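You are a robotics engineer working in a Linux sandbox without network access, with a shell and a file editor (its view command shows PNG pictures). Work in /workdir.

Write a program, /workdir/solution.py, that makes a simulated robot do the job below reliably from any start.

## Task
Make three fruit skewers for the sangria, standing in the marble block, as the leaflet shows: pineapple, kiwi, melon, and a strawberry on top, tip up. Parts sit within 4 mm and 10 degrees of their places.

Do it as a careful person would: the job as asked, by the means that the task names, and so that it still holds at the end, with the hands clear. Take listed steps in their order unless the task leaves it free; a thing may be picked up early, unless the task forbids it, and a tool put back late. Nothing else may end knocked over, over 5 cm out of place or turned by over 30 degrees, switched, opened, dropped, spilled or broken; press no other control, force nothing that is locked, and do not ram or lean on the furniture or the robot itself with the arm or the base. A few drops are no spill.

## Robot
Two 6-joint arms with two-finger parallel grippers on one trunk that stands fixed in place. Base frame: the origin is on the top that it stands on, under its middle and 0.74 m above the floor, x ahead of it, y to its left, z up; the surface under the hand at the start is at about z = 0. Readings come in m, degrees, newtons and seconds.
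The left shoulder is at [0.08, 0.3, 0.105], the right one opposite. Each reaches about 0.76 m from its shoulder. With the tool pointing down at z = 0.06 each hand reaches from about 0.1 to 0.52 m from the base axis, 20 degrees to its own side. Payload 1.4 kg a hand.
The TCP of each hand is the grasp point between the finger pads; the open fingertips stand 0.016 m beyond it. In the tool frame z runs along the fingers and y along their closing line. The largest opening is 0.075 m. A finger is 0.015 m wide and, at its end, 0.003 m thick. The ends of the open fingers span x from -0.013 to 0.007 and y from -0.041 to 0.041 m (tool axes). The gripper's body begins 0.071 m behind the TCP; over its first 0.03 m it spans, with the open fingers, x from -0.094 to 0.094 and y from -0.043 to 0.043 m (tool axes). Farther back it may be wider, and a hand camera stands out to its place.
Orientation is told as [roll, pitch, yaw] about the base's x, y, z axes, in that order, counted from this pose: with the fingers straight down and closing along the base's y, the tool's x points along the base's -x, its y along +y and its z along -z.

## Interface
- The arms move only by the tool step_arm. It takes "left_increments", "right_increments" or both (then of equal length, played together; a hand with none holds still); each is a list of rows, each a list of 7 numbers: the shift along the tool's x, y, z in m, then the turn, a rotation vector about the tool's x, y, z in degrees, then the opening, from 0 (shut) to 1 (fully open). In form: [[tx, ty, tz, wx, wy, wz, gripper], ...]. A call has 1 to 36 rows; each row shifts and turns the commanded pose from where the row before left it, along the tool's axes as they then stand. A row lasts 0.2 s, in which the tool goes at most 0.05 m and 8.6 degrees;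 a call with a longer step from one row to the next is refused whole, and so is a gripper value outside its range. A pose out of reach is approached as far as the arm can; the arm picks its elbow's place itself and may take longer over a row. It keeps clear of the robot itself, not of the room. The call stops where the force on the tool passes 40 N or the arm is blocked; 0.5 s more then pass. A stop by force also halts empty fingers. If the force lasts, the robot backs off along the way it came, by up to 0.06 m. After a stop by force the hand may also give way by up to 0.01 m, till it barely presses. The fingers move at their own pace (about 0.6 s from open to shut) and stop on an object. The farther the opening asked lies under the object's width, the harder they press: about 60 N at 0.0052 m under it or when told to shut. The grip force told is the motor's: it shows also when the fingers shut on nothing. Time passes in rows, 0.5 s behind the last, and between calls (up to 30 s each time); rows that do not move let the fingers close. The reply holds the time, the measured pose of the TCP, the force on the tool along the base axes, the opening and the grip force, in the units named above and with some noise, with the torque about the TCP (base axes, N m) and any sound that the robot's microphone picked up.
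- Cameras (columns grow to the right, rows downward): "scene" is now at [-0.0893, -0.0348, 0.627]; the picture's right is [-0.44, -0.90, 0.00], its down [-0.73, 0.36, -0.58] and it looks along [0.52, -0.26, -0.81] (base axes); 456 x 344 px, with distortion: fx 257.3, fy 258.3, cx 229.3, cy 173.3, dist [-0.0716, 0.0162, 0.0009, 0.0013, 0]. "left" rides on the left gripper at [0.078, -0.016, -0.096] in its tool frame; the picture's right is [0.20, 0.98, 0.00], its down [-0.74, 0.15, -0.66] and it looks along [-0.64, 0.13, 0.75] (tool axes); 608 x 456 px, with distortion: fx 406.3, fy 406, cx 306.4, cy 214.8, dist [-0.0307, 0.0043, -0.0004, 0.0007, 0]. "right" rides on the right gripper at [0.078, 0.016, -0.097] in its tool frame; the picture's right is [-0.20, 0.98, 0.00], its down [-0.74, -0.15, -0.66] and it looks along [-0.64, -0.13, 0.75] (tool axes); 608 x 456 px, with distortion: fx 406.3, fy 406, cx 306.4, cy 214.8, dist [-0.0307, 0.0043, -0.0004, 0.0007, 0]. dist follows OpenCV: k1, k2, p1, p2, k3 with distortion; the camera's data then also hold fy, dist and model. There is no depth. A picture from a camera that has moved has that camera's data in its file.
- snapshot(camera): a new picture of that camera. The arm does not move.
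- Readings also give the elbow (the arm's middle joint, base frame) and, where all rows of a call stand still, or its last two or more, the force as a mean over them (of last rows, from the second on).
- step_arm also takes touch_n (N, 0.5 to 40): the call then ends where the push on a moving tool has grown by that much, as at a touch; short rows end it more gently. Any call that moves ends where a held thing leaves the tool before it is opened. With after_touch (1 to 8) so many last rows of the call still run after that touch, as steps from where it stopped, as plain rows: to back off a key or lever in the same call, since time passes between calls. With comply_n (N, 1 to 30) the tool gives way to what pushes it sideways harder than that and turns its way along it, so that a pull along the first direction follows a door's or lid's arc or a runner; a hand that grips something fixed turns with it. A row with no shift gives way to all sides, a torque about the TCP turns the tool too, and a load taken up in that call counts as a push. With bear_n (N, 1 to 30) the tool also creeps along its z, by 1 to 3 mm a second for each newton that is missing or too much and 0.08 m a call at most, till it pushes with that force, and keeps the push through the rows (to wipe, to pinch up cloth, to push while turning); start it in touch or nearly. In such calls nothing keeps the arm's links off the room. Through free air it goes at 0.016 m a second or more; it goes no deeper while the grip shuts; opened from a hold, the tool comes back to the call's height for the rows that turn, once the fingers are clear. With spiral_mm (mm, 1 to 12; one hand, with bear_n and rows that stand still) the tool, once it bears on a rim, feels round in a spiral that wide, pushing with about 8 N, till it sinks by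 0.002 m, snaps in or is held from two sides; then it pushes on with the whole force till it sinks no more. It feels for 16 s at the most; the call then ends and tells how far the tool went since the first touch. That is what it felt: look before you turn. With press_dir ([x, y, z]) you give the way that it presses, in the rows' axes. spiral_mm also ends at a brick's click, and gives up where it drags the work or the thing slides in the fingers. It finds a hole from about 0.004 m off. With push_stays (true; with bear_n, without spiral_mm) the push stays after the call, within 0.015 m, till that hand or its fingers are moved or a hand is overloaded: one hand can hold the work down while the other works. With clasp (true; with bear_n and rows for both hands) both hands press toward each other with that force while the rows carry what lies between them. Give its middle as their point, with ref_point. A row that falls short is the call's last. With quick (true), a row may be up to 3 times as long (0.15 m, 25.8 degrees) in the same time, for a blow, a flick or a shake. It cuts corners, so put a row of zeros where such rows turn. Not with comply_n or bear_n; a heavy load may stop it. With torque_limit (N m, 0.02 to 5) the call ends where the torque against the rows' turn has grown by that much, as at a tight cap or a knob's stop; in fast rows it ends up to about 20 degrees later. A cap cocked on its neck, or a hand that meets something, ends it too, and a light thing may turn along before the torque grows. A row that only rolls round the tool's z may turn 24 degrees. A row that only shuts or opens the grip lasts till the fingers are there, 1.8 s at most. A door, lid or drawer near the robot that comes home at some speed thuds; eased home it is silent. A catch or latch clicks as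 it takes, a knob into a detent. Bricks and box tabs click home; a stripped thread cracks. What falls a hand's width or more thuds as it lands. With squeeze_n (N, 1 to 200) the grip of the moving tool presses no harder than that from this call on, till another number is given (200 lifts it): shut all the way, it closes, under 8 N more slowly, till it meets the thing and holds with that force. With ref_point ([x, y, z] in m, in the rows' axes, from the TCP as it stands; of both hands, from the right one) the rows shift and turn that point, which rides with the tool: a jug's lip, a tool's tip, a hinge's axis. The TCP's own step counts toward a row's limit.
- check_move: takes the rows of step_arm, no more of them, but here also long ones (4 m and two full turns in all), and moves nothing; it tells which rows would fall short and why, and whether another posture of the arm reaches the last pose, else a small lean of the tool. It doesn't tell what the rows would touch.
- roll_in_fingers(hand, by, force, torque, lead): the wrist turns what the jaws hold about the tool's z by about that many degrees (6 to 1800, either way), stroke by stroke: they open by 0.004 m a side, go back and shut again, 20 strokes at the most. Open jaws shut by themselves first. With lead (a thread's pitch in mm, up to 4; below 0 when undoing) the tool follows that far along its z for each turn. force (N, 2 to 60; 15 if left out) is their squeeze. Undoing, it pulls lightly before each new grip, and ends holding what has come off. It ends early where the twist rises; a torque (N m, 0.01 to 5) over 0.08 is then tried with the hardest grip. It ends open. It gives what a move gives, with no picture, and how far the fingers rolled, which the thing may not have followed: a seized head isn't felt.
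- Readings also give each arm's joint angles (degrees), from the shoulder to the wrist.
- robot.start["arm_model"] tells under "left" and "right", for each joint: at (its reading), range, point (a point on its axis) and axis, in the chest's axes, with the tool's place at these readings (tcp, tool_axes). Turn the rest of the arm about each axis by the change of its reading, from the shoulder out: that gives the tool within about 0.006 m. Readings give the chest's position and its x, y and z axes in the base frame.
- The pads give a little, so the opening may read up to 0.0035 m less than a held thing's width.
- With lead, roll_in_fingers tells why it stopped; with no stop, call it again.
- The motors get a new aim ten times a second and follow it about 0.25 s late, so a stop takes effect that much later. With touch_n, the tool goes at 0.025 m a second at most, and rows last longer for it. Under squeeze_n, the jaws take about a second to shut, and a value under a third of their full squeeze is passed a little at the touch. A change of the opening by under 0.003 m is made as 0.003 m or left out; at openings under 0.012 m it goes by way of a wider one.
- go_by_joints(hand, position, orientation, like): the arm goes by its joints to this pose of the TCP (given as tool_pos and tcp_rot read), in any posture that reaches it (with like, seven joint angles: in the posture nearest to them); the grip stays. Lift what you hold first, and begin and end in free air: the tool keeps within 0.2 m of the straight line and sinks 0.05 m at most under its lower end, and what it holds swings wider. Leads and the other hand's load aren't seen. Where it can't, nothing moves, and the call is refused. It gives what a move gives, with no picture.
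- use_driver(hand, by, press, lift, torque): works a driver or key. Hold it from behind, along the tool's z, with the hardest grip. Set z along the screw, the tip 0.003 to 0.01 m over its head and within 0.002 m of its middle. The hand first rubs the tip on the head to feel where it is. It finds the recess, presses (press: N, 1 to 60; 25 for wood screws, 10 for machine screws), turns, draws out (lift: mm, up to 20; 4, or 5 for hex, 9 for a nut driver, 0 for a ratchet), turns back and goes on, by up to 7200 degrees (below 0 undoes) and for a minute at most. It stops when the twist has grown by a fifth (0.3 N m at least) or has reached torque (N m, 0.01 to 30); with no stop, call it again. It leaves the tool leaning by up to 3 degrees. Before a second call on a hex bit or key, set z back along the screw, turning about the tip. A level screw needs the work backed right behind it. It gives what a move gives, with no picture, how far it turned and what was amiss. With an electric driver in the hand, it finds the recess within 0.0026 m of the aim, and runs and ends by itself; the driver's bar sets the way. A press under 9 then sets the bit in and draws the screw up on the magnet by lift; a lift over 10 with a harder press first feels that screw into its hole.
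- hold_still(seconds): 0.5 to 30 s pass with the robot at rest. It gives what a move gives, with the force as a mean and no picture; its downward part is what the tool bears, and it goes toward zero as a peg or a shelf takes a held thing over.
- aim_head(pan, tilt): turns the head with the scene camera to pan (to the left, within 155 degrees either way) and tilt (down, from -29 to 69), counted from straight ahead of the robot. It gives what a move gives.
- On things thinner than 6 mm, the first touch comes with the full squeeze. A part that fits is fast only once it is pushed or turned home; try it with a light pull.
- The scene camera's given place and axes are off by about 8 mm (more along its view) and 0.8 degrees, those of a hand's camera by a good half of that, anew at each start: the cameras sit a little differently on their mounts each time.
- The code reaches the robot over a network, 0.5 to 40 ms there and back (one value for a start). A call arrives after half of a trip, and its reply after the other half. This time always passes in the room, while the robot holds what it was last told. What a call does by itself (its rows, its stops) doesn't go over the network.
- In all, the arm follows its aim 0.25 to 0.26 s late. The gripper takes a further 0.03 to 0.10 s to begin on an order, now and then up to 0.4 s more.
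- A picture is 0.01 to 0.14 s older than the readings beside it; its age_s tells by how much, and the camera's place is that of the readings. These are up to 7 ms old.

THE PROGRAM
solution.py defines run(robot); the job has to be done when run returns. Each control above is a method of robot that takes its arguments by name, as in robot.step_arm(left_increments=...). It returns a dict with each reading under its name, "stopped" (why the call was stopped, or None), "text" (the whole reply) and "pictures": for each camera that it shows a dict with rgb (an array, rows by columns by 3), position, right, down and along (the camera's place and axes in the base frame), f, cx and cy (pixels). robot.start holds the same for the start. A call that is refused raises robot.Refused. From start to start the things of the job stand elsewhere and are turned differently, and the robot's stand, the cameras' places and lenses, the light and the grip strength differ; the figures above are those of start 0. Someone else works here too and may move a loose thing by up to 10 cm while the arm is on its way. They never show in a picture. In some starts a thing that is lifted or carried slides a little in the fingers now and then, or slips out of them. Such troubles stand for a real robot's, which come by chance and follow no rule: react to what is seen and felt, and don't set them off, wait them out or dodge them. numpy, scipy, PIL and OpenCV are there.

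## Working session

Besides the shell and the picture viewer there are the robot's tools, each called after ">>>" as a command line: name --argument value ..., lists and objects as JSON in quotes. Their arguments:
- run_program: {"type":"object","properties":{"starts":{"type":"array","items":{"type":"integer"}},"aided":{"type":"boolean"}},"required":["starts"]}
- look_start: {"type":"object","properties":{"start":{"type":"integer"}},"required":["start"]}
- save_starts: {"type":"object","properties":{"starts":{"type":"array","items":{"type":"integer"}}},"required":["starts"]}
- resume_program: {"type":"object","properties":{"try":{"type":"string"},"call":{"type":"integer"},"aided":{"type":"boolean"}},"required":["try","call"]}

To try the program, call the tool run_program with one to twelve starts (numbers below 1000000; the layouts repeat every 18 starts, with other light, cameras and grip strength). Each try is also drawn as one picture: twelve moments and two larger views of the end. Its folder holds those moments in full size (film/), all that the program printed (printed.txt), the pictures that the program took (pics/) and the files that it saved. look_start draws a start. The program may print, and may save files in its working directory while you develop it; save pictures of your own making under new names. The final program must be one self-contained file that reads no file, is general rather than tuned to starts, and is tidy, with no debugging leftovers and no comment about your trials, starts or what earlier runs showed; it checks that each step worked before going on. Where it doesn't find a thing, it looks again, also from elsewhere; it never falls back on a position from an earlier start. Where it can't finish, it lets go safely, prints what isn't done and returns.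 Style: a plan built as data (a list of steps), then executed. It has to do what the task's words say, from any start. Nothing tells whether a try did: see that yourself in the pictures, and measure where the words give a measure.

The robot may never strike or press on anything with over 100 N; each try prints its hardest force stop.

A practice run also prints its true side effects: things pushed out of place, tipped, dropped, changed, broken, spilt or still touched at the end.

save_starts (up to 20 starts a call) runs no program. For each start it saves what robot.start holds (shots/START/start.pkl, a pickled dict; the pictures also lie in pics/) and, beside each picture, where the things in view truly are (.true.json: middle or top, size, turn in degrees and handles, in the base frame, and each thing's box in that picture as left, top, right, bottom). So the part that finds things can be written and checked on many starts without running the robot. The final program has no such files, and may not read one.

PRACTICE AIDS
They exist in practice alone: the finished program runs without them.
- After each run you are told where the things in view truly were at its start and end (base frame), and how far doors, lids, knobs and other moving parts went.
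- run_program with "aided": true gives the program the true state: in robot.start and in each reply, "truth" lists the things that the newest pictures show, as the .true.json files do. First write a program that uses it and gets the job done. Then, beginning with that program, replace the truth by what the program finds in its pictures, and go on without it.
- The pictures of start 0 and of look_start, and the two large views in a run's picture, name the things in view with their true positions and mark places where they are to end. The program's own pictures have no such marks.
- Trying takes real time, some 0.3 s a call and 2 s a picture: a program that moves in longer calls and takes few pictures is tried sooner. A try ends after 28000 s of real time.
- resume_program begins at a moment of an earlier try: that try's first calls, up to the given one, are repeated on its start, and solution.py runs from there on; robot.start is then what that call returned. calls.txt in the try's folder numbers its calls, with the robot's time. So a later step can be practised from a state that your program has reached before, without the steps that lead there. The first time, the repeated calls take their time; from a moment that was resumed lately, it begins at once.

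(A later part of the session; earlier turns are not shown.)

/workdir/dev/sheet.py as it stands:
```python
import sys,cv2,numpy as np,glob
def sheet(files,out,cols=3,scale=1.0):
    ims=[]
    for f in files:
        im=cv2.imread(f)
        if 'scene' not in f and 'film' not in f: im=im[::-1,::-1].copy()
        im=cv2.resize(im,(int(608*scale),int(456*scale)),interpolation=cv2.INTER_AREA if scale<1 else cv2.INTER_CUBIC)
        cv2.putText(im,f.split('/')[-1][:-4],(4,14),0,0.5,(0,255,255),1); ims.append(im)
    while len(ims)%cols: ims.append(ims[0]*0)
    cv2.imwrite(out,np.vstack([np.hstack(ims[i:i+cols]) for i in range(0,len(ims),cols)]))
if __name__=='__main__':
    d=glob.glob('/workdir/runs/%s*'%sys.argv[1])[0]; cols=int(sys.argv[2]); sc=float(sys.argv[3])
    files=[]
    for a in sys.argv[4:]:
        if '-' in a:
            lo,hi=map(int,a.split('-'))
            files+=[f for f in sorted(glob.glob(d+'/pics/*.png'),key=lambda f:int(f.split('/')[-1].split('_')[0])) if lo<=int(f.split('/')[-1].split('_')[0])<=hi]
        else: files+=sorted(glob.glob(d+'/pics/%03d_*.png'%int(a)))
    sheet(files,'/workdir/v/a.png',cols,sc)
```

```bash
cd /workdir; sed -E 's/ +/ /g' runs/009*/log.txt | tail -n +3 | cut -c1-250; python3 dev/sheet.py 009 2 1 1-199
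```

```text
clock: 4.0|left_tool_pos: [0.3979, 0.2965, 0.1154]|left_tcp_rot: [0.0, 0.7, 0.2]|left_ft_force: [-0.1, -0.2, 0.4]|left_ft_torque: [-0.02, 0.0, -0.03]|left_opening: 0.075|left_grasp_force: 0.0|left_joi None [0.2596, -0.3307, 0.2012] [0.4, -29.9, -0.9]
after gbj lag [ 0.41 -0.13 0.38 -0.36 0.13 -0.43]
zero dq [ 0.11 0.01 0.01 -0.01 -0. 0. ] lag [ 0.3 -0.14 0.37 -0.35 0.13 -0.44] dp [ 0.08 0.38 -0.07]
zero dq [0. 0. 0. 0. 0. 0.] lag [ 0.3 -0.14 0.37 -0.35 0.13 -0.44] dp [0. 0. 0.]
centre dq [-0.11 0.07 -0.03 0.04 -0.09 -0.01] lag [ 0.11 -0.07 0.03 -0.04 0.09 0.01] dp [-0.02 -0.16 -0.11]
centre dq [ 0.03 -0.01 0. -0.03 0.05 0.01] lag [-0.03 0.01 -0. 0.03 -0.05 -0.01] dp [ 0.09 -0.05 0.07]
centre dq [ 0. 0.02 -0.01 0.02 0.01 -0. ] lag [-0. -0.02 0.01 -0.02 -0.01 0. ] dp [-0.03 -0. -0.07]
j1 +0.3 dq [-0.24 0.11 0.01 -0.01 -0.04 -0.03] lag [ 0.24 0.49 -0.01 0.01 0.04 0.03] dp [ 0.1 -0.8 -0.37]
j1 +0.3 dq [-0.02 0.36 0.01 -0.01 -0. 0.01] lag [ 0.02 0.24 -0.01 0.01 0. -0.01] dp [ 0.57 -0.19 -1.23]
j1 -0.3 dq [ 0.26 -0.16 0. 0. 0.06 -0. ] lag [-0.26 -0.44 -0. -0. -0.06 0. ] dp [-0.18 0.8 0.48]
j1 -0.3 dq [ 0.07 -0.12 -0.02 0.01 0.04 0.04] lag [-0.07 -0.48 0.02 -0.01 -0.04 -0.04] dp [-0.18 0.22 0.45]
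j1 +1.0 dq [-0. 0.81 0.04 -0. -0.01 -0.04] lag [ 0. 0.49 -0.04 0. 0.01 0.04] dp [ 1.23 -0.28 -2.81]
j1 -0.1 dq [ 0.03 -0.21 -0.05 0. 0.07 0.03] lag [-0.03 -0.19 0.05 -0. -0.07 -0.03] dp [-0.24 -0.01 0.9 ]
j3 +0.3 dq [-0.23 -0.01 0.03 0.02 -0.18 -0.02] lag [ 0.23 0.01 -0.03 0.6 0.18 0.02] dp [-0.22 -0.29 -0.16]
j3 +0.3 dq [ 0.02 -0. -0. -0.01 0.09 0.01] lag [-0.02 0. 0. 0.63 -0.09 -0.01] dp [-0.02 -0.17 0.01]
j3 -0.3 dq [ 0.16 0.04 0.02 -0.2 0.02 0.02] lag [-0.16 -0.04 -0.02 -0.42 -0.02 -0.02] dp [0.86 0.36 0.01]
j3 -0.3 dq [-0.07 0.06 -0.04 -0.1 -0.02 -0.02] lag [ 0.07 -0.06 0.04 -0.52 0.02 0.02] dp [ 0.54 -0.31 0.15]
j3 +1.0 dq [-0.02 0.02 0.03 0.68 0.02 0. ] lag [ 0.02 -0.02 -0.03 0.64 -0.02 -0. ] dp [-2.74 0.41 -1.12]
j3 -0.1 dq [ 0.01 -0.01 -0.01 -0.2 0.02 0.01] lag [-0.01 0.01 0.01 -0.22 -0.02 -0.01] dp [ 0.79 -0.17 0.37]
j5 +0.3 dq [ 0.16 -0.01 0.03 0. 0.1 0.58] lag [-0.16 0.01 -0.03 -0. -0.1 0.07] dp [-0.04 0.75 -0.14]
j5 +0.3 dq [-0.07 0.01 -0. -0. -0.13 0.3 ] lag [ 0.07 -0.01 0. 0. 0.13 0.35] dp [ 0.07 0.35 -0. ]
j5 -0.3 dq [-0.23 0. 0. 0. -0.06 -0.39] lag [ 0.23 -0. -0. -0. 0.06 -0.26] dp [-0.1 -0.91 -0.01]
j5 -0.3 dq [-0.06 0.01 -0. -0. -0.02 -0.25] lag [ 0.06 -0.01 0. 0. 0.02 -0.4 ] dp [-0. -0.35 -0.01]
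j5 +1.0 dq [ 0.08 0.03 -0.01 -0. 0.09 1.06] lag [-0.08 -0.03 0.01 0. -0.09 0.29] dp [ 0.12 0.82 -0.04]
j5 -0.1 dq [-0.1 -0.03 0.01 -0.01 -0.11 -0.42] lag [ 0.1 0.03 -0.01 0.01 0.11 -0.03] dp [-0.05 -0.35 0.05]
j2 +0.3 dq [-0.07 -0.02 0.56 0.02 -0.01 -0.01] lag [ 0.07 0.02 0.28 -0.02 0.01 0.01] dp [-1.49 0.06 -3.01]
j2 +0.3 dq [-0.02 0. 0.55 -0.01 0.11 0.01] lag [ 0.02 -0. 0.29 0.01 -0.11 -0.01] dp [-1.37 -0.09 -2.97]
j2 -0.3 dq [ 0.13 -0.02 -0.23 0.01 0.09 0.08] lag [-0.13 0.02 -0.61 -0.01 -0.09 -0.08] dp [0.51 0.17 1.24]
j2 -0.3 dq [ 0.05 -0. -0.4 0. -0.03 -0.01] lag [-0.05 0. -0.44 -0. 0.03 0.01] dp [1.02 0.07 2.19]
j2 +1.0 dq [-0.06 0.03 0.62 0.02 -0.06 -0.05] lag [ 0.06 -0.03 0.92 -0.02 0.06 0.05] dp [-1.55 0.26 -3.43]
j2 -0.1 dq [ 0.04 0.12 -0.47 0.16 0.07 0.07] lag [-0.04 -0.12 -0.17 -0.16 -0.07 -0.07] dp [ 0.68 -0.15 1.91]
j0 +0.3 dq [ 0.16 -0.03 -0.04 0.04 -0.08 -0.06] lag [ 0.42 0.03 0.04 -0.04 0.08 0.06] dp [0.02 0.75 0.26]
j0 +0.3 dq [ 0.3 0.02 0.03 -0.02 0.02 0.05] lag [ 0.28 -0.02 -0.03 0.02 -0.02 -0.05] dp [ 0.19 1. -0.2 ]
j0 -0.3 dq [-0.29 -0.02 -0.02 0.02 -0.03 -0.04] lag [-0.29 0.02 0.02 -0.02 0.03 0.04] dp [-0.2 -0.94 0.13]
j0 -0.3 dq [-0.25 0.02 0. -0.02 0.03 -0.03] lag [-0.33 -0.02 -0. 0.02 -0.03 0.03] dp [-0.02 -1. -0.07]
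j0 +1.0 dq [ 0.93 -0.03 0.07 -0.01 -0.02 0.02] lag [ 0.35 0.03 -0.07 0.01 0.02 -0.02] dp [ 0.3 3.3 -0.23]
j0 -0.1 dq [-0.14 -0.01 0. -0. 0.04 0.31] lag [-0.24 0.01 -0. 0. -0.04 -0.31] dp [-0.08 -0.36 0.01]
j1 +1.2 dq [ 0.1 1.22 0.04 -0.07 0. 0. ] lag [-0.1 0.28 -0.04 0.07 -0. -0. ] dp [ 2.02 -0.02 -3.98]
j1 -1.2 dq [ 0.16 -1.33 -0.05 0.07 0.15 0.04] lag [-0.16 -0.17 0.05 -0.07 -0.15 -0.04] dp [-2.11 0.56 4.35]
j1 +1.2 dq [-0.11 1.19 0.02 0.01 -0.06 -0. ] lag [ 0.11 0.31 -0.02 -0.01 0.06 0. ] dp [ 1.64 -0.53 -3.87]
j1 -1.2 dq [-0.07 -1.1 -0.05 0.01 -0.08 -0.05] lag [ 0.07 -0.4 0.05 -0.01 0.08 0.05] dp [-1.52 0.26 3.77]
j1 +1.2 dq [0.16 1.19 0.07 0. 0.09 0.09] lag [-0.16 0.31 -0.07 -0. -0.09 -0.09] dp [ 1.64 0.06 -4.14]
j1 -1.2 dq [ 0.03 -1.52 0.07 -0.08 -0.04 -0.02] lag [-0.03 0.02 -0.07 0.08 0.04 0.02] dp [-2.07 0.6 4.52]
clock: 36.4|left_tool_pos: [0.3979, 0.2963, 0.1155]|left_tcp_rot: [0.0, 0.7, 0.1]|left_ft_force: [0.3, -0.8, -0.1]|left_ft_torque: [0.02, -0.03, 0.0]|left_opening: 0.075|left_grasp_force: 0.1|left_joi None [0.1927, -0.3607, 0.2125] [0.0, -30.7, -19.0
after gbj lag [ 0.27 -0.18 0.43 0.39 0.71 1.03]
zero dq [ 0.28 -0.06 -0.01 -0.01 0.34 0.78] lag [-0.01 -0.12 0.44 0.4 0.37 0.25] dp [0.01 0.36 0.15]
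zero dq [-0. 0. 0.01 -0. 0. -0. ] lag [-0.01 -0.12 0.43 0.4 0.37 0.25] dp [-0. 0. -0.07]
centre dq [-0.13 0.16 0. -0.01 -0.1 -0.07] lag [ 0.13 -0.16 -0. 0.01 0.1 0.07] dp [ 0.3 -0.25 -0.34]
centre dq [ 0.09 0.05 -0.02 0.01 0.02 0.09] lag [-0.09 -0.05 0.02 -0.01 -0.02 -0.09] dp [ 0.18 0.18 -0.01]
centre dq [0. 0. 0. 0. 0. 0.] lag [0. 0. 0. 0. 0. 0.] dp [0. 0. 0.]
j1 +0.3 dq [ 0.03 0.32 0.02 -0.02 0.03 0. ] lag [-0.03 0.28 -0.02 0.02 -0.03 -0. ] dp [ 0.56 -0.29 -0.76]
j1 +0.3 dq [ 0. 0.23 -0.01 0.01 -0. 0.04] lag [-0. 0.37 0.01 -0.01 0. -0.04] dp [ 0.38 -0.14 -0.48]
j1 -0.3 dq [ 0.02 -0.51 0.02 0.01 0.01 -0.06] lag [-0.02 -0.09 -0.02 -0.01 -0.01 0.06] dp [-0.91 0.42 1.03]
j1 -0.3 dq [-0.03 -0.33 -0.01 -0.01 -0.1 -0.05] lag [ 0.03 -0.27 0.01 0.01 0.1 0.05] dp [-0.41 0.41 0.82]
j1 +1.0 dq [-0.03 1.04 0.02 0.01 0.13 0.09] lag [ 0.03 0.26 -0.02 -0.01 -0.13 -0.09] dp [ 1.51 -1.18 -2.4 ]
j1 -0.1 dq [ 0.04 -0.33 -0.01 -0.01 -0.04 -0.01] lag [-0.04 -0.07 0.01 0.01 0.04 0.01] dp [-0.39 0.44 0.82]
j3 +0.3 dq [ 0. 0.01 -0.02 0.29 0.01 -0.01] lag [-0. -0.01 0.02 0.33 -0.01 0.01] dp [-1.03 0.49 -0.34]
j3 +0.3 dq [-0.03 -0.01 -0. 0.17 0.01 -0.07] lag [ 0.03 0.01 0. 0.45 -0.01 0.07] dp [-0.69 0.18 -0.2 ]
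j3 -0.3 dq [ 0.39 0.03 0.01 -0.24 0.04 0.37] lag [-0.39 -0.03 -0.01 -0.38 -0.04 -0.37] dp [1.35 0.6 0.25]
j3 -0.3 dq [ 0.21 0.21 -0.01 -0.01 -0.01 0.1 ] lag [-0.21 -0.21 0.01 -0.61 0.01 -0.1 ] dp [ 0.66 0.4 -0.41]
j3 +1.0 dq [-0.23 0.08 -0. 0.94 -0.09 -0.1 ] lag [ 0.23 -0.08 0. 0.38 0.09 0.1 ] dp [-3.39 1.25 -1.44]
j3 -0.1 dq [ 0.36 -0.01 0. -0.15 0.12 0.23] lag [-0.36 0.01 -0. -0.27 -0.12 -0.23] dp [0.78 0.43 0.19]
j5 +0.3 dq [ 0.49 -0.11 0.02 0.04 0.15 0.79] lag [-0.49 0.11 -0.02 -0.04 -0.15 -0.14] dp [0.15 1.46 0.08]
j5 +0.3 dq [ 0.52 0.11 -0.04 -0.02 0.16 0.89] lag [-0.52 -0.11 0.04 0.02 -0.16 -0.24] dp [0.86 1.25 0.01]
j5 -0.3 dq [ 0.34 -0.06 0.02 0. 0.15 -0.08] lag [-0.34 0.06 -0.02 -0. -0.15 -0.57] dp [-0.01 0.4 0.01]
j5 -0.3 dq [ 0.01 -0. 0. 0. -0.01 0.01] lag [-0.01 0. -0. -0. 0.01 -0.66] dp [-0.01 0.05 -0. ]
j5 +1.0 dq [-0.08 0.08 0. 0.01 -0.08 0.95] lag [ 0.08 -0.08 -0. -0.01 0.08 0.4 ] dp [ 0.37 0.67 -0.19]
j5 -0.1 dq [-0.21 -0.09 0.01 -0.01 -0.09 -0.47] lag [ 0.21 0.09 -0.01 0.01 0.09 0.02] dp [-0.35 -0.54 0.13]
j2 +0.3 dq [ 0.02 -0.02 0.5 0.02 0.07 -0. ] lag [-0.02 0.02 0.34 -0.02 -0.07 0. ] dp [-0.96 0.27 -2.52]
j2 +0.3 dq [-0.08 -0.23 0.59 -0.01 -0.01 0.01] lag [ 0.08 0.23 0.25 0.01 0.01 -0.01] dp [-1.33 0.47 -2.47]
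j2 -0.3 dq [ 0.28 0.13 -0.21 -0.04 0.11 0.27] lag [-0.28 -0.13 -0.63 0.04 -0.11 -0.27] dp [0.9 0.22 0.82]
j2 -0.3 dq [ 0.09 -0.17 -0.28 0.02 -0. 0. ] lag [-0.09 0.17 -0.56 -0.02 0. -0. ] dp [0.21 0.16 1.78]
j2 +1.0 dq [-0.32 -0.21 1.54 -0.08 -0.08 -0.08] lag [0.32 0.21 0. 0.08 0.08 0.08] dp [-2.77 0.63 -7.22]
j2 -0.1 dq [ 0.04 0.01 -0.03 -0.01 0.07 -0.02] lag [-0.04 -0.01 -0.61 0.01 -0.07 0.02] dp [ 0.04 -0.15 0.13]
j0 +0.3 dq [ 0.39 -0.03 -0.01 0.03 -0. 0.04] lag [ 0.19 0.03 0.01 -0.03 0. -0.04] dp [0.23 0.98 0.06]
j0 +0.3 dq [0.59 0.08 0.02 0.02 0.03 0.09] lag [-0.01 -0.08 -0.02 -0.02 -0.03 -0.09] dp [ 0.56 1.31 -0.27]
j0 -0.3 dq [-0.32 -0.09 0.01 -0.02 0.01 -0.01] lag [-0.26 0.09 -0.01 0.02 -0.01 0.01] dp [-0.39 -0.71 0.14]
j0 -0.3 dq [-0.16 0. -0. -0. -0.02 -0.02] lag [-0.42 -0. 0. 0. 0.02 0.02] dp [-0.12 -0.33 0. ]
j0 +1.0 dq [ 1.38 0.01 0.01 -0.02 0.08 0.22] lag [-0.1 -0.01 -0.01 0.02 -0.08 -0.22] dp [ 1.27 3.05 -0.06]
j0 -0.1 dq [-0.2 0.19 -0.03 0.02 -0.1 -0. ] lag [-0.18 -0.19 0.03 -0.02 0.1 0. ] dp [ 0.22 -0.31 -0.28]
j1 +1.2 dq [-0.03 1.02 0.07 -0.02 0.04 0.02] lag [ 0.03 0.48 -0.07 0.02 -0.04 -0.02] dp [ 1.43 -0.79 -2.46]
j1 -1.2 dq [ 0.25 -1.15 -0.06 0.05 0.04 0. ] lag [-0.25 -0.35 0.06 -0.05 -0.04 -0. ] dp [-1.61 1.24 2.65]
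j1 +1.2 dq [ 0.04 1.04 0.08 -0.04 0.05 0.09] lag [-0.04 0.46 -0.08 0.04 -0.05 -0.09] dp [ 1.57 -0.66 -2.52]
j1 -1.2 dq [ 0.03 -1.33 -0.08 0.03 -0.11 -0.01] lag [-0.03 -0.17 0.08 -0.03 0.11 0.01] dp [-1.84 1.22 3.13]
j1 +1.2 dq [-0. 1.28 0.03 -0.02 -0.01 0.03] lag [ 0. 0.22 -0.03 0.02 0.01 -0.03] dp [ 1.95 -0.78 -2.81]
j1 -1.2 dq [ 0.11 -1.19 -0.03 0.03 0. -0.02] lag [-0.11 -0.31 0.03 -0.03 -0. 0.02] dp [-1.75 1.01 2.61]
```

View /workdir/v/a.png

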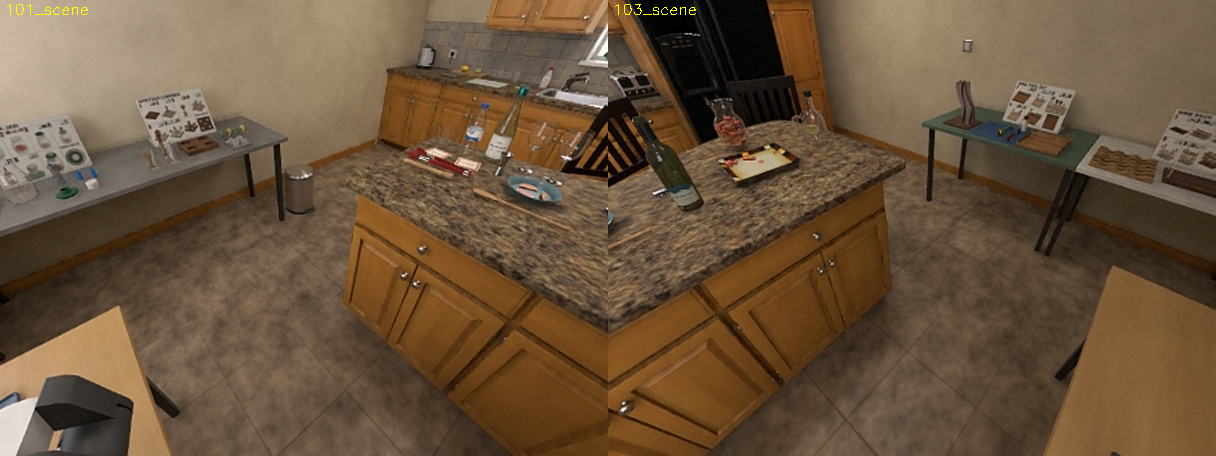

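```bash
cd /workdir; ls -la . dev runs 2>/dev/null | head -100; cat dev/kin.py dev/cam.py dev/base.py
```

```text
.:
total 40
drwxr-xr-x  8 agent agent 4096 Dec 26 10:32 .
drwxr-xr-x 22 root  root  4096 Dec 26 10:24 ..
drwxr-xr-x  2 agent agent 4096 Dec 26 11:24 dev
drwxr-xr-x  2 agent agent 4096 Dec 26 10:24 pics
drwxr-xr-x 12 agent agent 4096 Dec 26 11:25 runs
drwxr-xr-x 20 agent agent 4096 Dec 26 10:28 shots
-rw-r--r--  1 agent agent 8032 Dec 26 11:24 solution.py
drwxr-xr-x  3 agent agent 4096 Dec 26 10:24 start0
drwxr-xr-x  2 agent agent 4096 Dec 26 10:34 v

dev:
total 1360
drwxr-xr-x 2 agent agent    4096 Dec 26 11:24 .
drwxr-xr-x 8 agent agent    4096 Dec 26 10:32 ..
-rw-r--r-- 1 agent agent    1852 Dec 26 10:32 base.py
-rw-r--r-- 1 agent agent 1283696 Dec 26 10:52 blockfits.pkl
-rw-r--r-- 1 agent agent    1334 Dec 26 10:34 cam.py
-rw-r--r-- 1 agent agent    1755 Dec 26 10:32 e1.py
-rw-r--r-- 1 agent agent    2169 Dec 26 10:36 e2.py
-rw-r--r-- 1 agent agent    3986 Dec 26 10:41 e3.py
-rw-r--r-- 1 agent agent    6207 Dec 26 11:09 e4.py
-rw-r--r-- 1 agent agent    2130 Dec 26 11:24 e5.py
-rw-r--r-- 1 agent agent    2716 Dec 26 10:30 kin.py
-rw-r--r-- 1 agent agent    1044 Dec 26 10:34 sheet.py
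-rw-r--r-- 1 agent agent     617 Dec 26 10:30 t1.py
-rw-r--r-- 1 agent agent     650 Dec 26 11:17 t10.py
-rw-r--r-- 1 agent agent    4634 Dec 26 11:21 t11.py
-rw-r--r-- 1 agent agent     913 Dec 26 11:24 t12.py
-rw-r--r-- 1 agent agent    1363 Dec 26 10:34 t2.py
-rw-r--r-- 1 agent agent    1122 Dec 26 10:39 t3.py
-rw-r--r-- 1 agent agent     816 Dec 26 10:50 t4.py
-rw-r--r-- 1 agent agent    4879 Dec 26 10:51 t5.py
-rw-r--r-- 1 agent agent    2409 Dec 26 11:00 t6.py
-rw-r--r-- 1 agent agent    2084 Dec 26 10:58 t7.py
-rw-r--r-- 1 agent agent     669 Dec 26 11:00 t8.py
-rw-r--r-- 1 agent agent    1595 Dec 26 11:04 t9.py

runs:
total 48
drwxr-xr-x 12 agent agent 4096 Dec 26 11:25 .
drwxr-xr-x  8 agent agent 4096 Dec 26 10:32 ..
drwxr-xr-x  3 agent agent 4096 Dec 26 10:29 002_start1
drwxr-xr-x  4 agent agent 4096 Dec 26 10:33 003_start0
drwxr-xr-x  4 agent agent 4096 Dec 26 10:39 004_start0
drwxr-xr-x  4 agent agent 4096 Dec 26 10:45 005_start13
drwxr-xr-x  4 agent agent 4096 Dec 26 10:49 005_start3
drwxr-xr-x  4 agent agent 4096 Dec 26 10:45 005_start8
drwxr-xr-x  4 agent agent 4096 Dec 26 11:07 006_start8
drwxr-xr-x  4 agent agent 4096 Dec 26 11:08 007_start8
drwxr-xr-x  4 agent agent 4096 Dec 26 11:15 008_start8
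drwxr-xr-x  4 agent agent 4096 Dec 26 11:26 009_start8
import numpy as np, cv2
from scipy.spatial.transform import Rotation as Rot
DOWN = np.diag([-1.0, 1.0, -1.0])
JOINTS = [0, 1, 3, 4, 5, 6]

def rotvec(v):
    return cv2.Rodrigues(np.asarray(v, float).reshape(3))[0]
def logrot(R):
    return Rot.from_matrix(R).as_rotvec()
def pose(R, p):
    T = np.eye(4); T[:3, :3] = R; T[:3, 3] = p
    return T
def inv(T):
    return pose(T[:3, :3].T, -T[:3, :3].T @ T[:3, 3])
def ortho(M):
    u, _, vt = np.linalg.svd(M)
    return u @ vt
def tool_pose(r, side):
    return pose(Rot.from_euler('xyz', r[side + '_tcp_rot'], degrees=True).as_matrix() @ DOWN, r[side + '_tool_pos'])
def aim(yaw, tilt):
    """tilt>0: fingers lean forward (away from camera side), camera below; tilt<0 camera above"""
    return rotvec([0, 0, np.radians(yaw)]) @ rotvec([0, -np.radians(tilt), 0]) @ DOWN

class Chain:
    def __init__(self, start, side):
        m = start['arm_model'][side]
        C = np.array(start['chest axes']).T; o = np.array(start['chest position'])
        self.at = np.radians(m['at'])[JOINTS]
        self.lo, self.hi = np.radians(m['range'])[JOINTS].T
        self.axis = (np.array(m['axis'])[JOINTS]) @ C.T
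        self.axis /= np.linalg.norm(self.axis, axis=1)[:, None]
        self.point = np.array(m['point'])[JOINTS] @ C.T + o
        self.home = pose(C @ ortho(np.array(m['tool_axes']).T), C @ m['tcp'] + o)
    def frames(self, q):
        T = np.eye(4); A = np.zeros((6, 3)); P = np.zeros((6, 3)); L = []
        for i in range(6):
            A[i] = T[:3, :3] @ self.axis[i]; P[i] = T[:3, :3] @ self.point[i] + T[:3, 3]
            R = rotvec(self.axis[i] * (q[i] - self.at[i]))
            T = T @ pose(R, self.point[i] - R @ self.point[i]); L.append(T)
        return T @ self.home, A, P, L
    def fk(self, q):
        return self.frames(q)[0]
    def jac(self, q):
        T, A, P, _ = self.frames(q)
        return T, np.vstack([np.cross(A, T[:3, 3] - P).T, A.T])
    def ik(self, G, q=None, n=40):
        if q is None:
            d = G[:3, 3] - self.point[0] - 0.15 * G[:3, 2]
            q = np.radians([0, 20, 85, 50, 90, 0]); q[0] = np.arctan2(d[1], d[0]) * self.axis[0, 2]
        q = q.copy(); w = np.array([1, 1, 1, .2, .2, .2])
        for _ in range(n):
            T, J = self.jac(q)
            e = np.r_[G[:3, 3] - T[:3, 3], cv2.Rodrigues(G[:3, :3] @ T[:3, :3].T)[0].ravel()] * w
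            if np.abs(e).max() < 2e-5: break
            J = J * w[:, None]
            dq = np.linalg.solve(J.T @ J + 1e-5 * np.eye(6), J.T @ e)
            q = np.clip(q + dq * min(1, 0.5 / np.abs(dq).max()), self.lo, self.hi)
        return q, np.linalg.norm(e)
    def margin(self, q):
        return np.degrees(np.minimum(q - self.lo, self.hi - q).min())
class Cam:
    def __init__(self, pic, T=None):
        self.pic = pic; self.rgb = pic['rgb']
        self.K = np.array([[pic['f'], 0, pic['cx']], [0, pic.get('fy', pic['f']), pic['cy']], [0, 0, 1.0]])
        self.dist = np.array(pic.get('dist', np.zeros(5)), float)
        self.read = pose(ortho(np.array([pic['right'], pic['down'], pic['along']]).T), pic['position'])
        self.T = self.read.copy() if T is None else T
    def project(self, P, T=None):
        T = self.T if T is None else T
        c = (np.asarray(P, float) - T[:3, 3]) @ T[:3, :3]
        z = np.maximum(c[..., 2], 1e-3); x = c[..., 0] / z; y = c[..., 1] / z
        k1, k2, p1, p2, k3 = self.dist; r2 = np.minimum(x * x + y * y, 3.0); s = 1 + r2 * (k1 + r2 * (k2 + r2 * k3))
        u = x * s + 2 * p1 * x * y + p2 * (r2 + 2 * x * x); v = y * s + p1 * (r2 + 2 * y * y) + 2 * p2 * x * y
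        return np.stack([u * self.K[0, 0] + self.K[0, 2], v * self.K[1, 1] + self.K[1, 2]], -1)
    def rays(self, uv):
        uv = np.asarray(uv, float)
        n = cv2.undistortPoints(uv.reshape(-1, 1, 2), self.K, self.dist).reshape(uv.shape)
        return np.concatenate([n, np.ones(uv.shape[:-1] + (1,))], -1) @ self.T[:3, :3].T
    def on_plane(self, uv, z):
        d = self.rays(uv)
        return self.T[:3, 3] + d * ((z - self.T[2, 3]) / d[..., 2])[..., None]
import pickle
LOG = []
class Rec:
    def __init__(self, robot):
        self.r = robot; self.start = robot.start; self.Refused = robot.Refused
        LOG.append(('start', {}, robot.start))
    def __getattr__(self, n):
        f = getattr(self.r, n)
        def g(**k):
            o = f(**k); LOG.append((n, k, o)); return o
        return g
def dump():
    pickle.dump(LOG, open('log.pkl', 'wb'))
def rows_between(A, B, grip, step=0.03, turn=7.0):
    dp = B[:3, 3] - A[:3, 3]; dr = logrot(A[:3, :3].T @ B[:3, :3])
    n = max(1, int(np.ceil(max(np.linalg.norm(dp) / step, np.degrees(np.linalg.norm(dr)) / turn))))
    out = []
    for i in range(n):
        R = A[:3, :3] @ rotvec(dr * i / n)
        out.append([*map(float, R.T @ dp / n), *map(float, np.degrees(dr) / n), grip])
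    return out
def fmt(T):
    return '%s %s' % (np.round(T[:3, 3] * 1000, 1), np.round(Rot.from_matrix(T[:3, :3] @ DOWN).as_euler('xyz', degrees=True), 1))
class Arm:
    def __init__(self, robot, side):
        self.robot = robot; self.side = side; self.r = robot.start
        self.cmd = tool_pose(self.r, side); self.grip = 1.0
    @property
    def T(self): return tool_pose(self.r, self.side)
    def go(self, G, grip=None, step=0.03, turn=7.0, **k):
        if grip is not None: self.grip = grip
        rows = rows_between(self.cmd, G, self.grip, step, turn)
        for i in range(0, len(rows), 36):
            self.r = self.robot.step_arm(**{self.side + '_increments': rows[i:i + 36]}, **k)
        self.cmd = G.copy()
        r = self.r; s = self.side
        print('t=%.1f' % r['clock'], s, 'cmd', fmt(G), 'err', np.round((self.T[:3, 3] - G[:3, 3]) * 1000, 1), np.round(np.degrees(logrot(self.T[:3,:3] @ G[:3,:3].T)),1), 'F', r[s + '_ft_force'], 'open', r[s + '_opening'], r[s + '_grasp_force'], 'q', r[s+'_joint angles'], r['stopped'])
        return r
```

```bash
cd /workdir; cat dev/e4.py; cat dev/sheet.py
```

```text
def tr(T,P): return np.asarray(P)@T[:3,:3].T+T[:3,3]
DB=np.radians([.28,.3,.54,.32,.4,.35])
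OFF=np.radians([1.27,-1.09,0.68,0.66,0.91,-3.48]); FLEX=np.radians([0,.18,.1,.65,.17,.43])
out=open('log.txt','w')
def say(*a): print(*a,file=out,flush=True)
class Arm2:
    def __init__(s,robot,side):
        s.robot=robot; s.side=side; s.ch=Chain(robot.start,side); s.take(robot.start); s.qc=s.q.copy(); s.grip=1.0; s.dir=np.zeros(6)
    def take(s,r):
        s.r=r; s.q=s.ch.ik(tool_pose(r,s.side),np.radians(r[s.side+'_joint angles'])[JOINTS])[0]
    def grav(s,q):
        T,A,Pj,L=s.ch.frames(q); pts=[(Pj[2]+Pj[1])/2,(Pj[3]+Pj[2])/2,Pj[4],Pj[5],tr(T,[-.04,0,-.09])]; ms=[1.3,1.0,.45,.35,.6]
        return np.array([sum(np.cross(p-Pj[j],[0,0,-9.81*m])@A[j] for k,(p,m) in enumerate(zip(pts,ms)) if k+1>=j) for j in range(6)])
    def true(s,q=None):
        q=s.q if q is None else q
        return s.ch.fk(q+OFF+FLEX*s.grav(q))
    def solve(s,G,q=None):
        q,e=s.ch.ik(G,q)
        assert e<1e-3,('ik',fmt(G))
        q=q-OFF-FLEX*s.grav(q)
        assert s.ch.margin(q)>.5,('limit',fmt(G),np.degrees(q))
        return q
    def send(s,Q,rest=0,step=.03,**k):
        rows=[]; T=s.ch.fk(s.qc)
        for q in Q:
            U=s.ch.fk(q); rows+=rows_between(T,U,s.grip,step,7); T=U
        rows+=[[0,0,0,0,0,0,s.grip]]*rest; q0=s.q
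        for i in range(0,len(rows),36):
            s.take(s.robot.step_arm(**{s.side+'_increments':rows[i:i+36]},**k))
            if s.r['stopped']: say('   STOP',s.r['stopped']); break
        s.qc=Q[-1].copy() if not s.r['stopped'] else s.q.copy()
    def line(s,G,step=.02,**k):
        A=s.true(); dp=G[:3,3]-A[:3,3]; dr=logrot(A[:3,:3].T@G[:3,:3]); n=max(1,int(np.ceil(max(np.linalg.norm(dp)/step,np.linalg.norm(dr)/.1))))
        Q=[s.q]
        for i in range(1,n+1): Q.append(s.solve(pose(A[:3,:3]@rotvec(dr*i/n),A[:3,3]+dp*i/n),Q[-1]))
        C=[]; qc=s.qc.copy(); ref=s.q.copy()
        for q in Q[1:]:
            d=q-ref; mv=abs(d)>np.radians(.08)
            qc=np.where(mv,q+DB*np.sign(d),qc); ref=np.where(mv,q,ref); C.append(qc); s.dir=np.where(mv,np.sign(d),s.dir)
        s.send(C,rest=1,**k); s.report(G,'line')
    def report(s,G,w):
        T=s.true(); r=s.r
        say('t=%.1f'%r['clock'],w,fmt(G),'err',np.round((T[:3,3]-G[:3,3])*1000,1),np.round(np.degrees(logrot(T[:3,:3]@G[:3,:3].T)),1),'lag',np.round(np.degrees(s.qc-s.q),2),'F',r[s.side+'_ft_force'],r[s.side+'_opening'],r[s.side+'_grasp_force'])
    def settle(s,G,tol=.0005):
        for it in range(8):
            T=s.true(); J=s.ch.jac(s.q)[1]; W=np.array([1,1,1,.04,.04,.04])
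            e=np.r_[G[:3,3]-T[:3,3],logrot(G[:3,:3]@T[:3,:3].T)]*W
            if np.linalg.norm(e[:3])<tol: break
            J=J*W[:,None]; best=None
            for m in range(1,64):
                j=[i for i in range(6) if m>>i&1]; d=np.zeros(6); d[j]=np.linalg.lstsq(J[:,j],e,rcond=None)[0]
                c=np.sum((J@d-e)**2)+np.sum((np.linalg.norm(J,axis=0)*np.radians(np.where(d*s.dir>0,.04,.09)))[j]**2)
                if best is None or c<best[0]: best=(c,d)
            d=best[1]; q0=s.q
            qc=np.where(d==0,s.qc,np.where(d*s.dir>0,s.qc+d,s.q+d+.7*DB*np.sign(d))); s.dir=np.where(d==0,s.dir,np.sign(d))
            s.send([qc],rest=0); say('      want',np.round(np.degrees(d),2),'got',np.round(np.degrees(s.q-q0),2)); s.report(G,'   settle')
    def fingers(s,g,**k):
        s.grip=g; s.take(s.robot.step_arm(**{s.side+'_increments':[[0,0,0,0,0,0,g]]},**k)); say('fingers',g,s.r[s.side+'_opening'],s.r[s.side+'_grasp_force'],s.r['stopped'])
def run(robot):
    robot=Rec(robot)
    try:
        a=Arm2(robot,'right')
        def see(name,near,cam='right'):
            o=robot.snapshot(camera=cam); c=[t for t in o['truth'] if name in t['name'] and 'block' not in t['name']]
            t=min(c,key=lambda t:np.linalg.norm(np.array(t['centre'][:2])-near[:2])); say('   truth',len(LOG)-1,t); return np.array(t['centre'])
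        def at(R,p,grasp=(0,0,0)): return pose(R,np.array(p)-R@grasp)
        T=a.true(); a.line(pose(T[:3,:3],[T[0,3],T[1,3],.15])); a.line(pose(aim(-20,20),[.3,-.45,.18])); 
        hole=np.array([.266,-.315,0])
        for sk,hl in ((np.array([.454,-.331,0]),hole),):
            R=aim(0,11); a.grip=.5
            a.line(pose(R,sk+[-.06,0,.106])); p=see('skewer',sk); a.line(pose(R,sk+[0,0,.106])); a.settle(pose(R,sk+[0,0,.106])); see('skewer',sk)
            a.fingers(0,squeeze_n=20); see('skewer',sk)
            a.line(pose(R,sk+[0,0,.145]),step=.01); see('skewer',sk)
            G=pose(R,hl+[0,0,.142]); a.line(G); a.settle(G); p=see('skewer',hl)
            G[:2,3]+=hl[:2]-p[:2]; G[2,3]+=.032+.08+.004-p[2]; a.settle(G); p=see('skewer',hl)
            for k in range(4):
                G[2,3]-=.008; a.line(G,step=.004,touch_n=6); see('skewer',hl)
                if a.r['stopped']: break
                a.settle(G,.001)
            G[2,3]-=.004; a.line(G,step=.004,touch_n=6); see('skewer',hl)
            a.fingers(.5); see('skewer',hl); G[0,3]-=.05; a.line(G); p=see('skewer',hl)
        tip=p[2]+.08
        for name,f,h,yaw in (('pine',[.322,-.132,0],.019,35),('kiwi',[.269,-.511,0],.016,-40),('melon',[.206,-.595,0],.023,-50),('straw',[.349,-.578,0],.032,-40)):
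            f=np.array(f); R=aim(yaw,30); g=np.array([0,0,.010]); a.grip=.8
            T=a.true(); a.line(pose(aim(0,30),[.2,T[1,3],.21])); a.line(at(R,f+[0,0,.2],g)); a.line(at(R,f+[0,0,.06],g)); a.settle(at(R,f+[0,0,.06],g),.001); see(name,f)
            G=at(R,f+[0,0,.016],g); a.line(G,step=.01); a.settle(G,.001); see(name,f); a.fingers(0,squeeze_n=4); see(name,f)
            a.line(at(R,f+[0,0,.2],g)); R=aim(-2,30)
            G=at(R,hole+[0,0,tip+.011+.008],g); a.line(G); a.settle(G); p=see(name,hole); s=see('skewer',hole)
            G[:2,3]+=s[:2]-p[:2]; G[2,3]+=tip+.003+h/2-p[2]; a.settle(G); p=see(name,hole)
            for k in range(3):
                G[2,3]-=.004; a.line(G,step=.002); a.settle(G,.0008)
            see(name,hole); see('skewer',hole)
            G[2,3]-=.02; a.line(G,step=.004); see(name,hole); see('skewer',hole)
            a.fingers(.8); G[0,3]-=.05; a.line(G); see(name,hole); see('skewer',hole,'scene')
    finally:
        dump()
import sys,cv2,numpy as np,glob
def sheet(files,out,cols=3,scale=1.0):
    ims=[]
    for f in files:
        im=cv2.imread(f)
        if 'scene' not in f and 'film' not in f: im=im[::-1,::-1].copy()
        im=cv2.resize(im,(int(608*scale),int(456*scale)),interpolation=cv2.INTER_AREA if scale<1 else cv2.INTER_CUBIC)
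        cv2.putText(im,f.split('/')[-1][:-4],(4,14),0,0.5,(0,255,255),1); ims.append(im)
    while len(ims)%cols: ims.append(ims[0]*0)
    cv2.imwrite(out,np.vstack([np.hstack(ims[i:i+cols]) for i in range(0,len(ims),cols)]))
if __name__=='__main__':
    d=glob.glob('/workdir/runs/%s*'%sys.argv[1])[0]; cols=int(sys.argv[2]); sc=float(sys.argv[3])
    files=[]
    for a in sys.argv[4:]:
        if '-' in a:
            lo,hi=map(int,a.split('-'))
            files+=[f for f in sorted(glob.glob(d+'/pics/*.png'),key=lambda f:int(f.split('/')[-1].split('_')[0])) if lo<=int(f.split('/')[-1].split('_')[0])<=hi]
        else: files+=sorted(glob.glob(d+'/pics/%03d_*.png'%int(a)))
    sheet(files,'/workdir/v/a.png',cols,sc)
```

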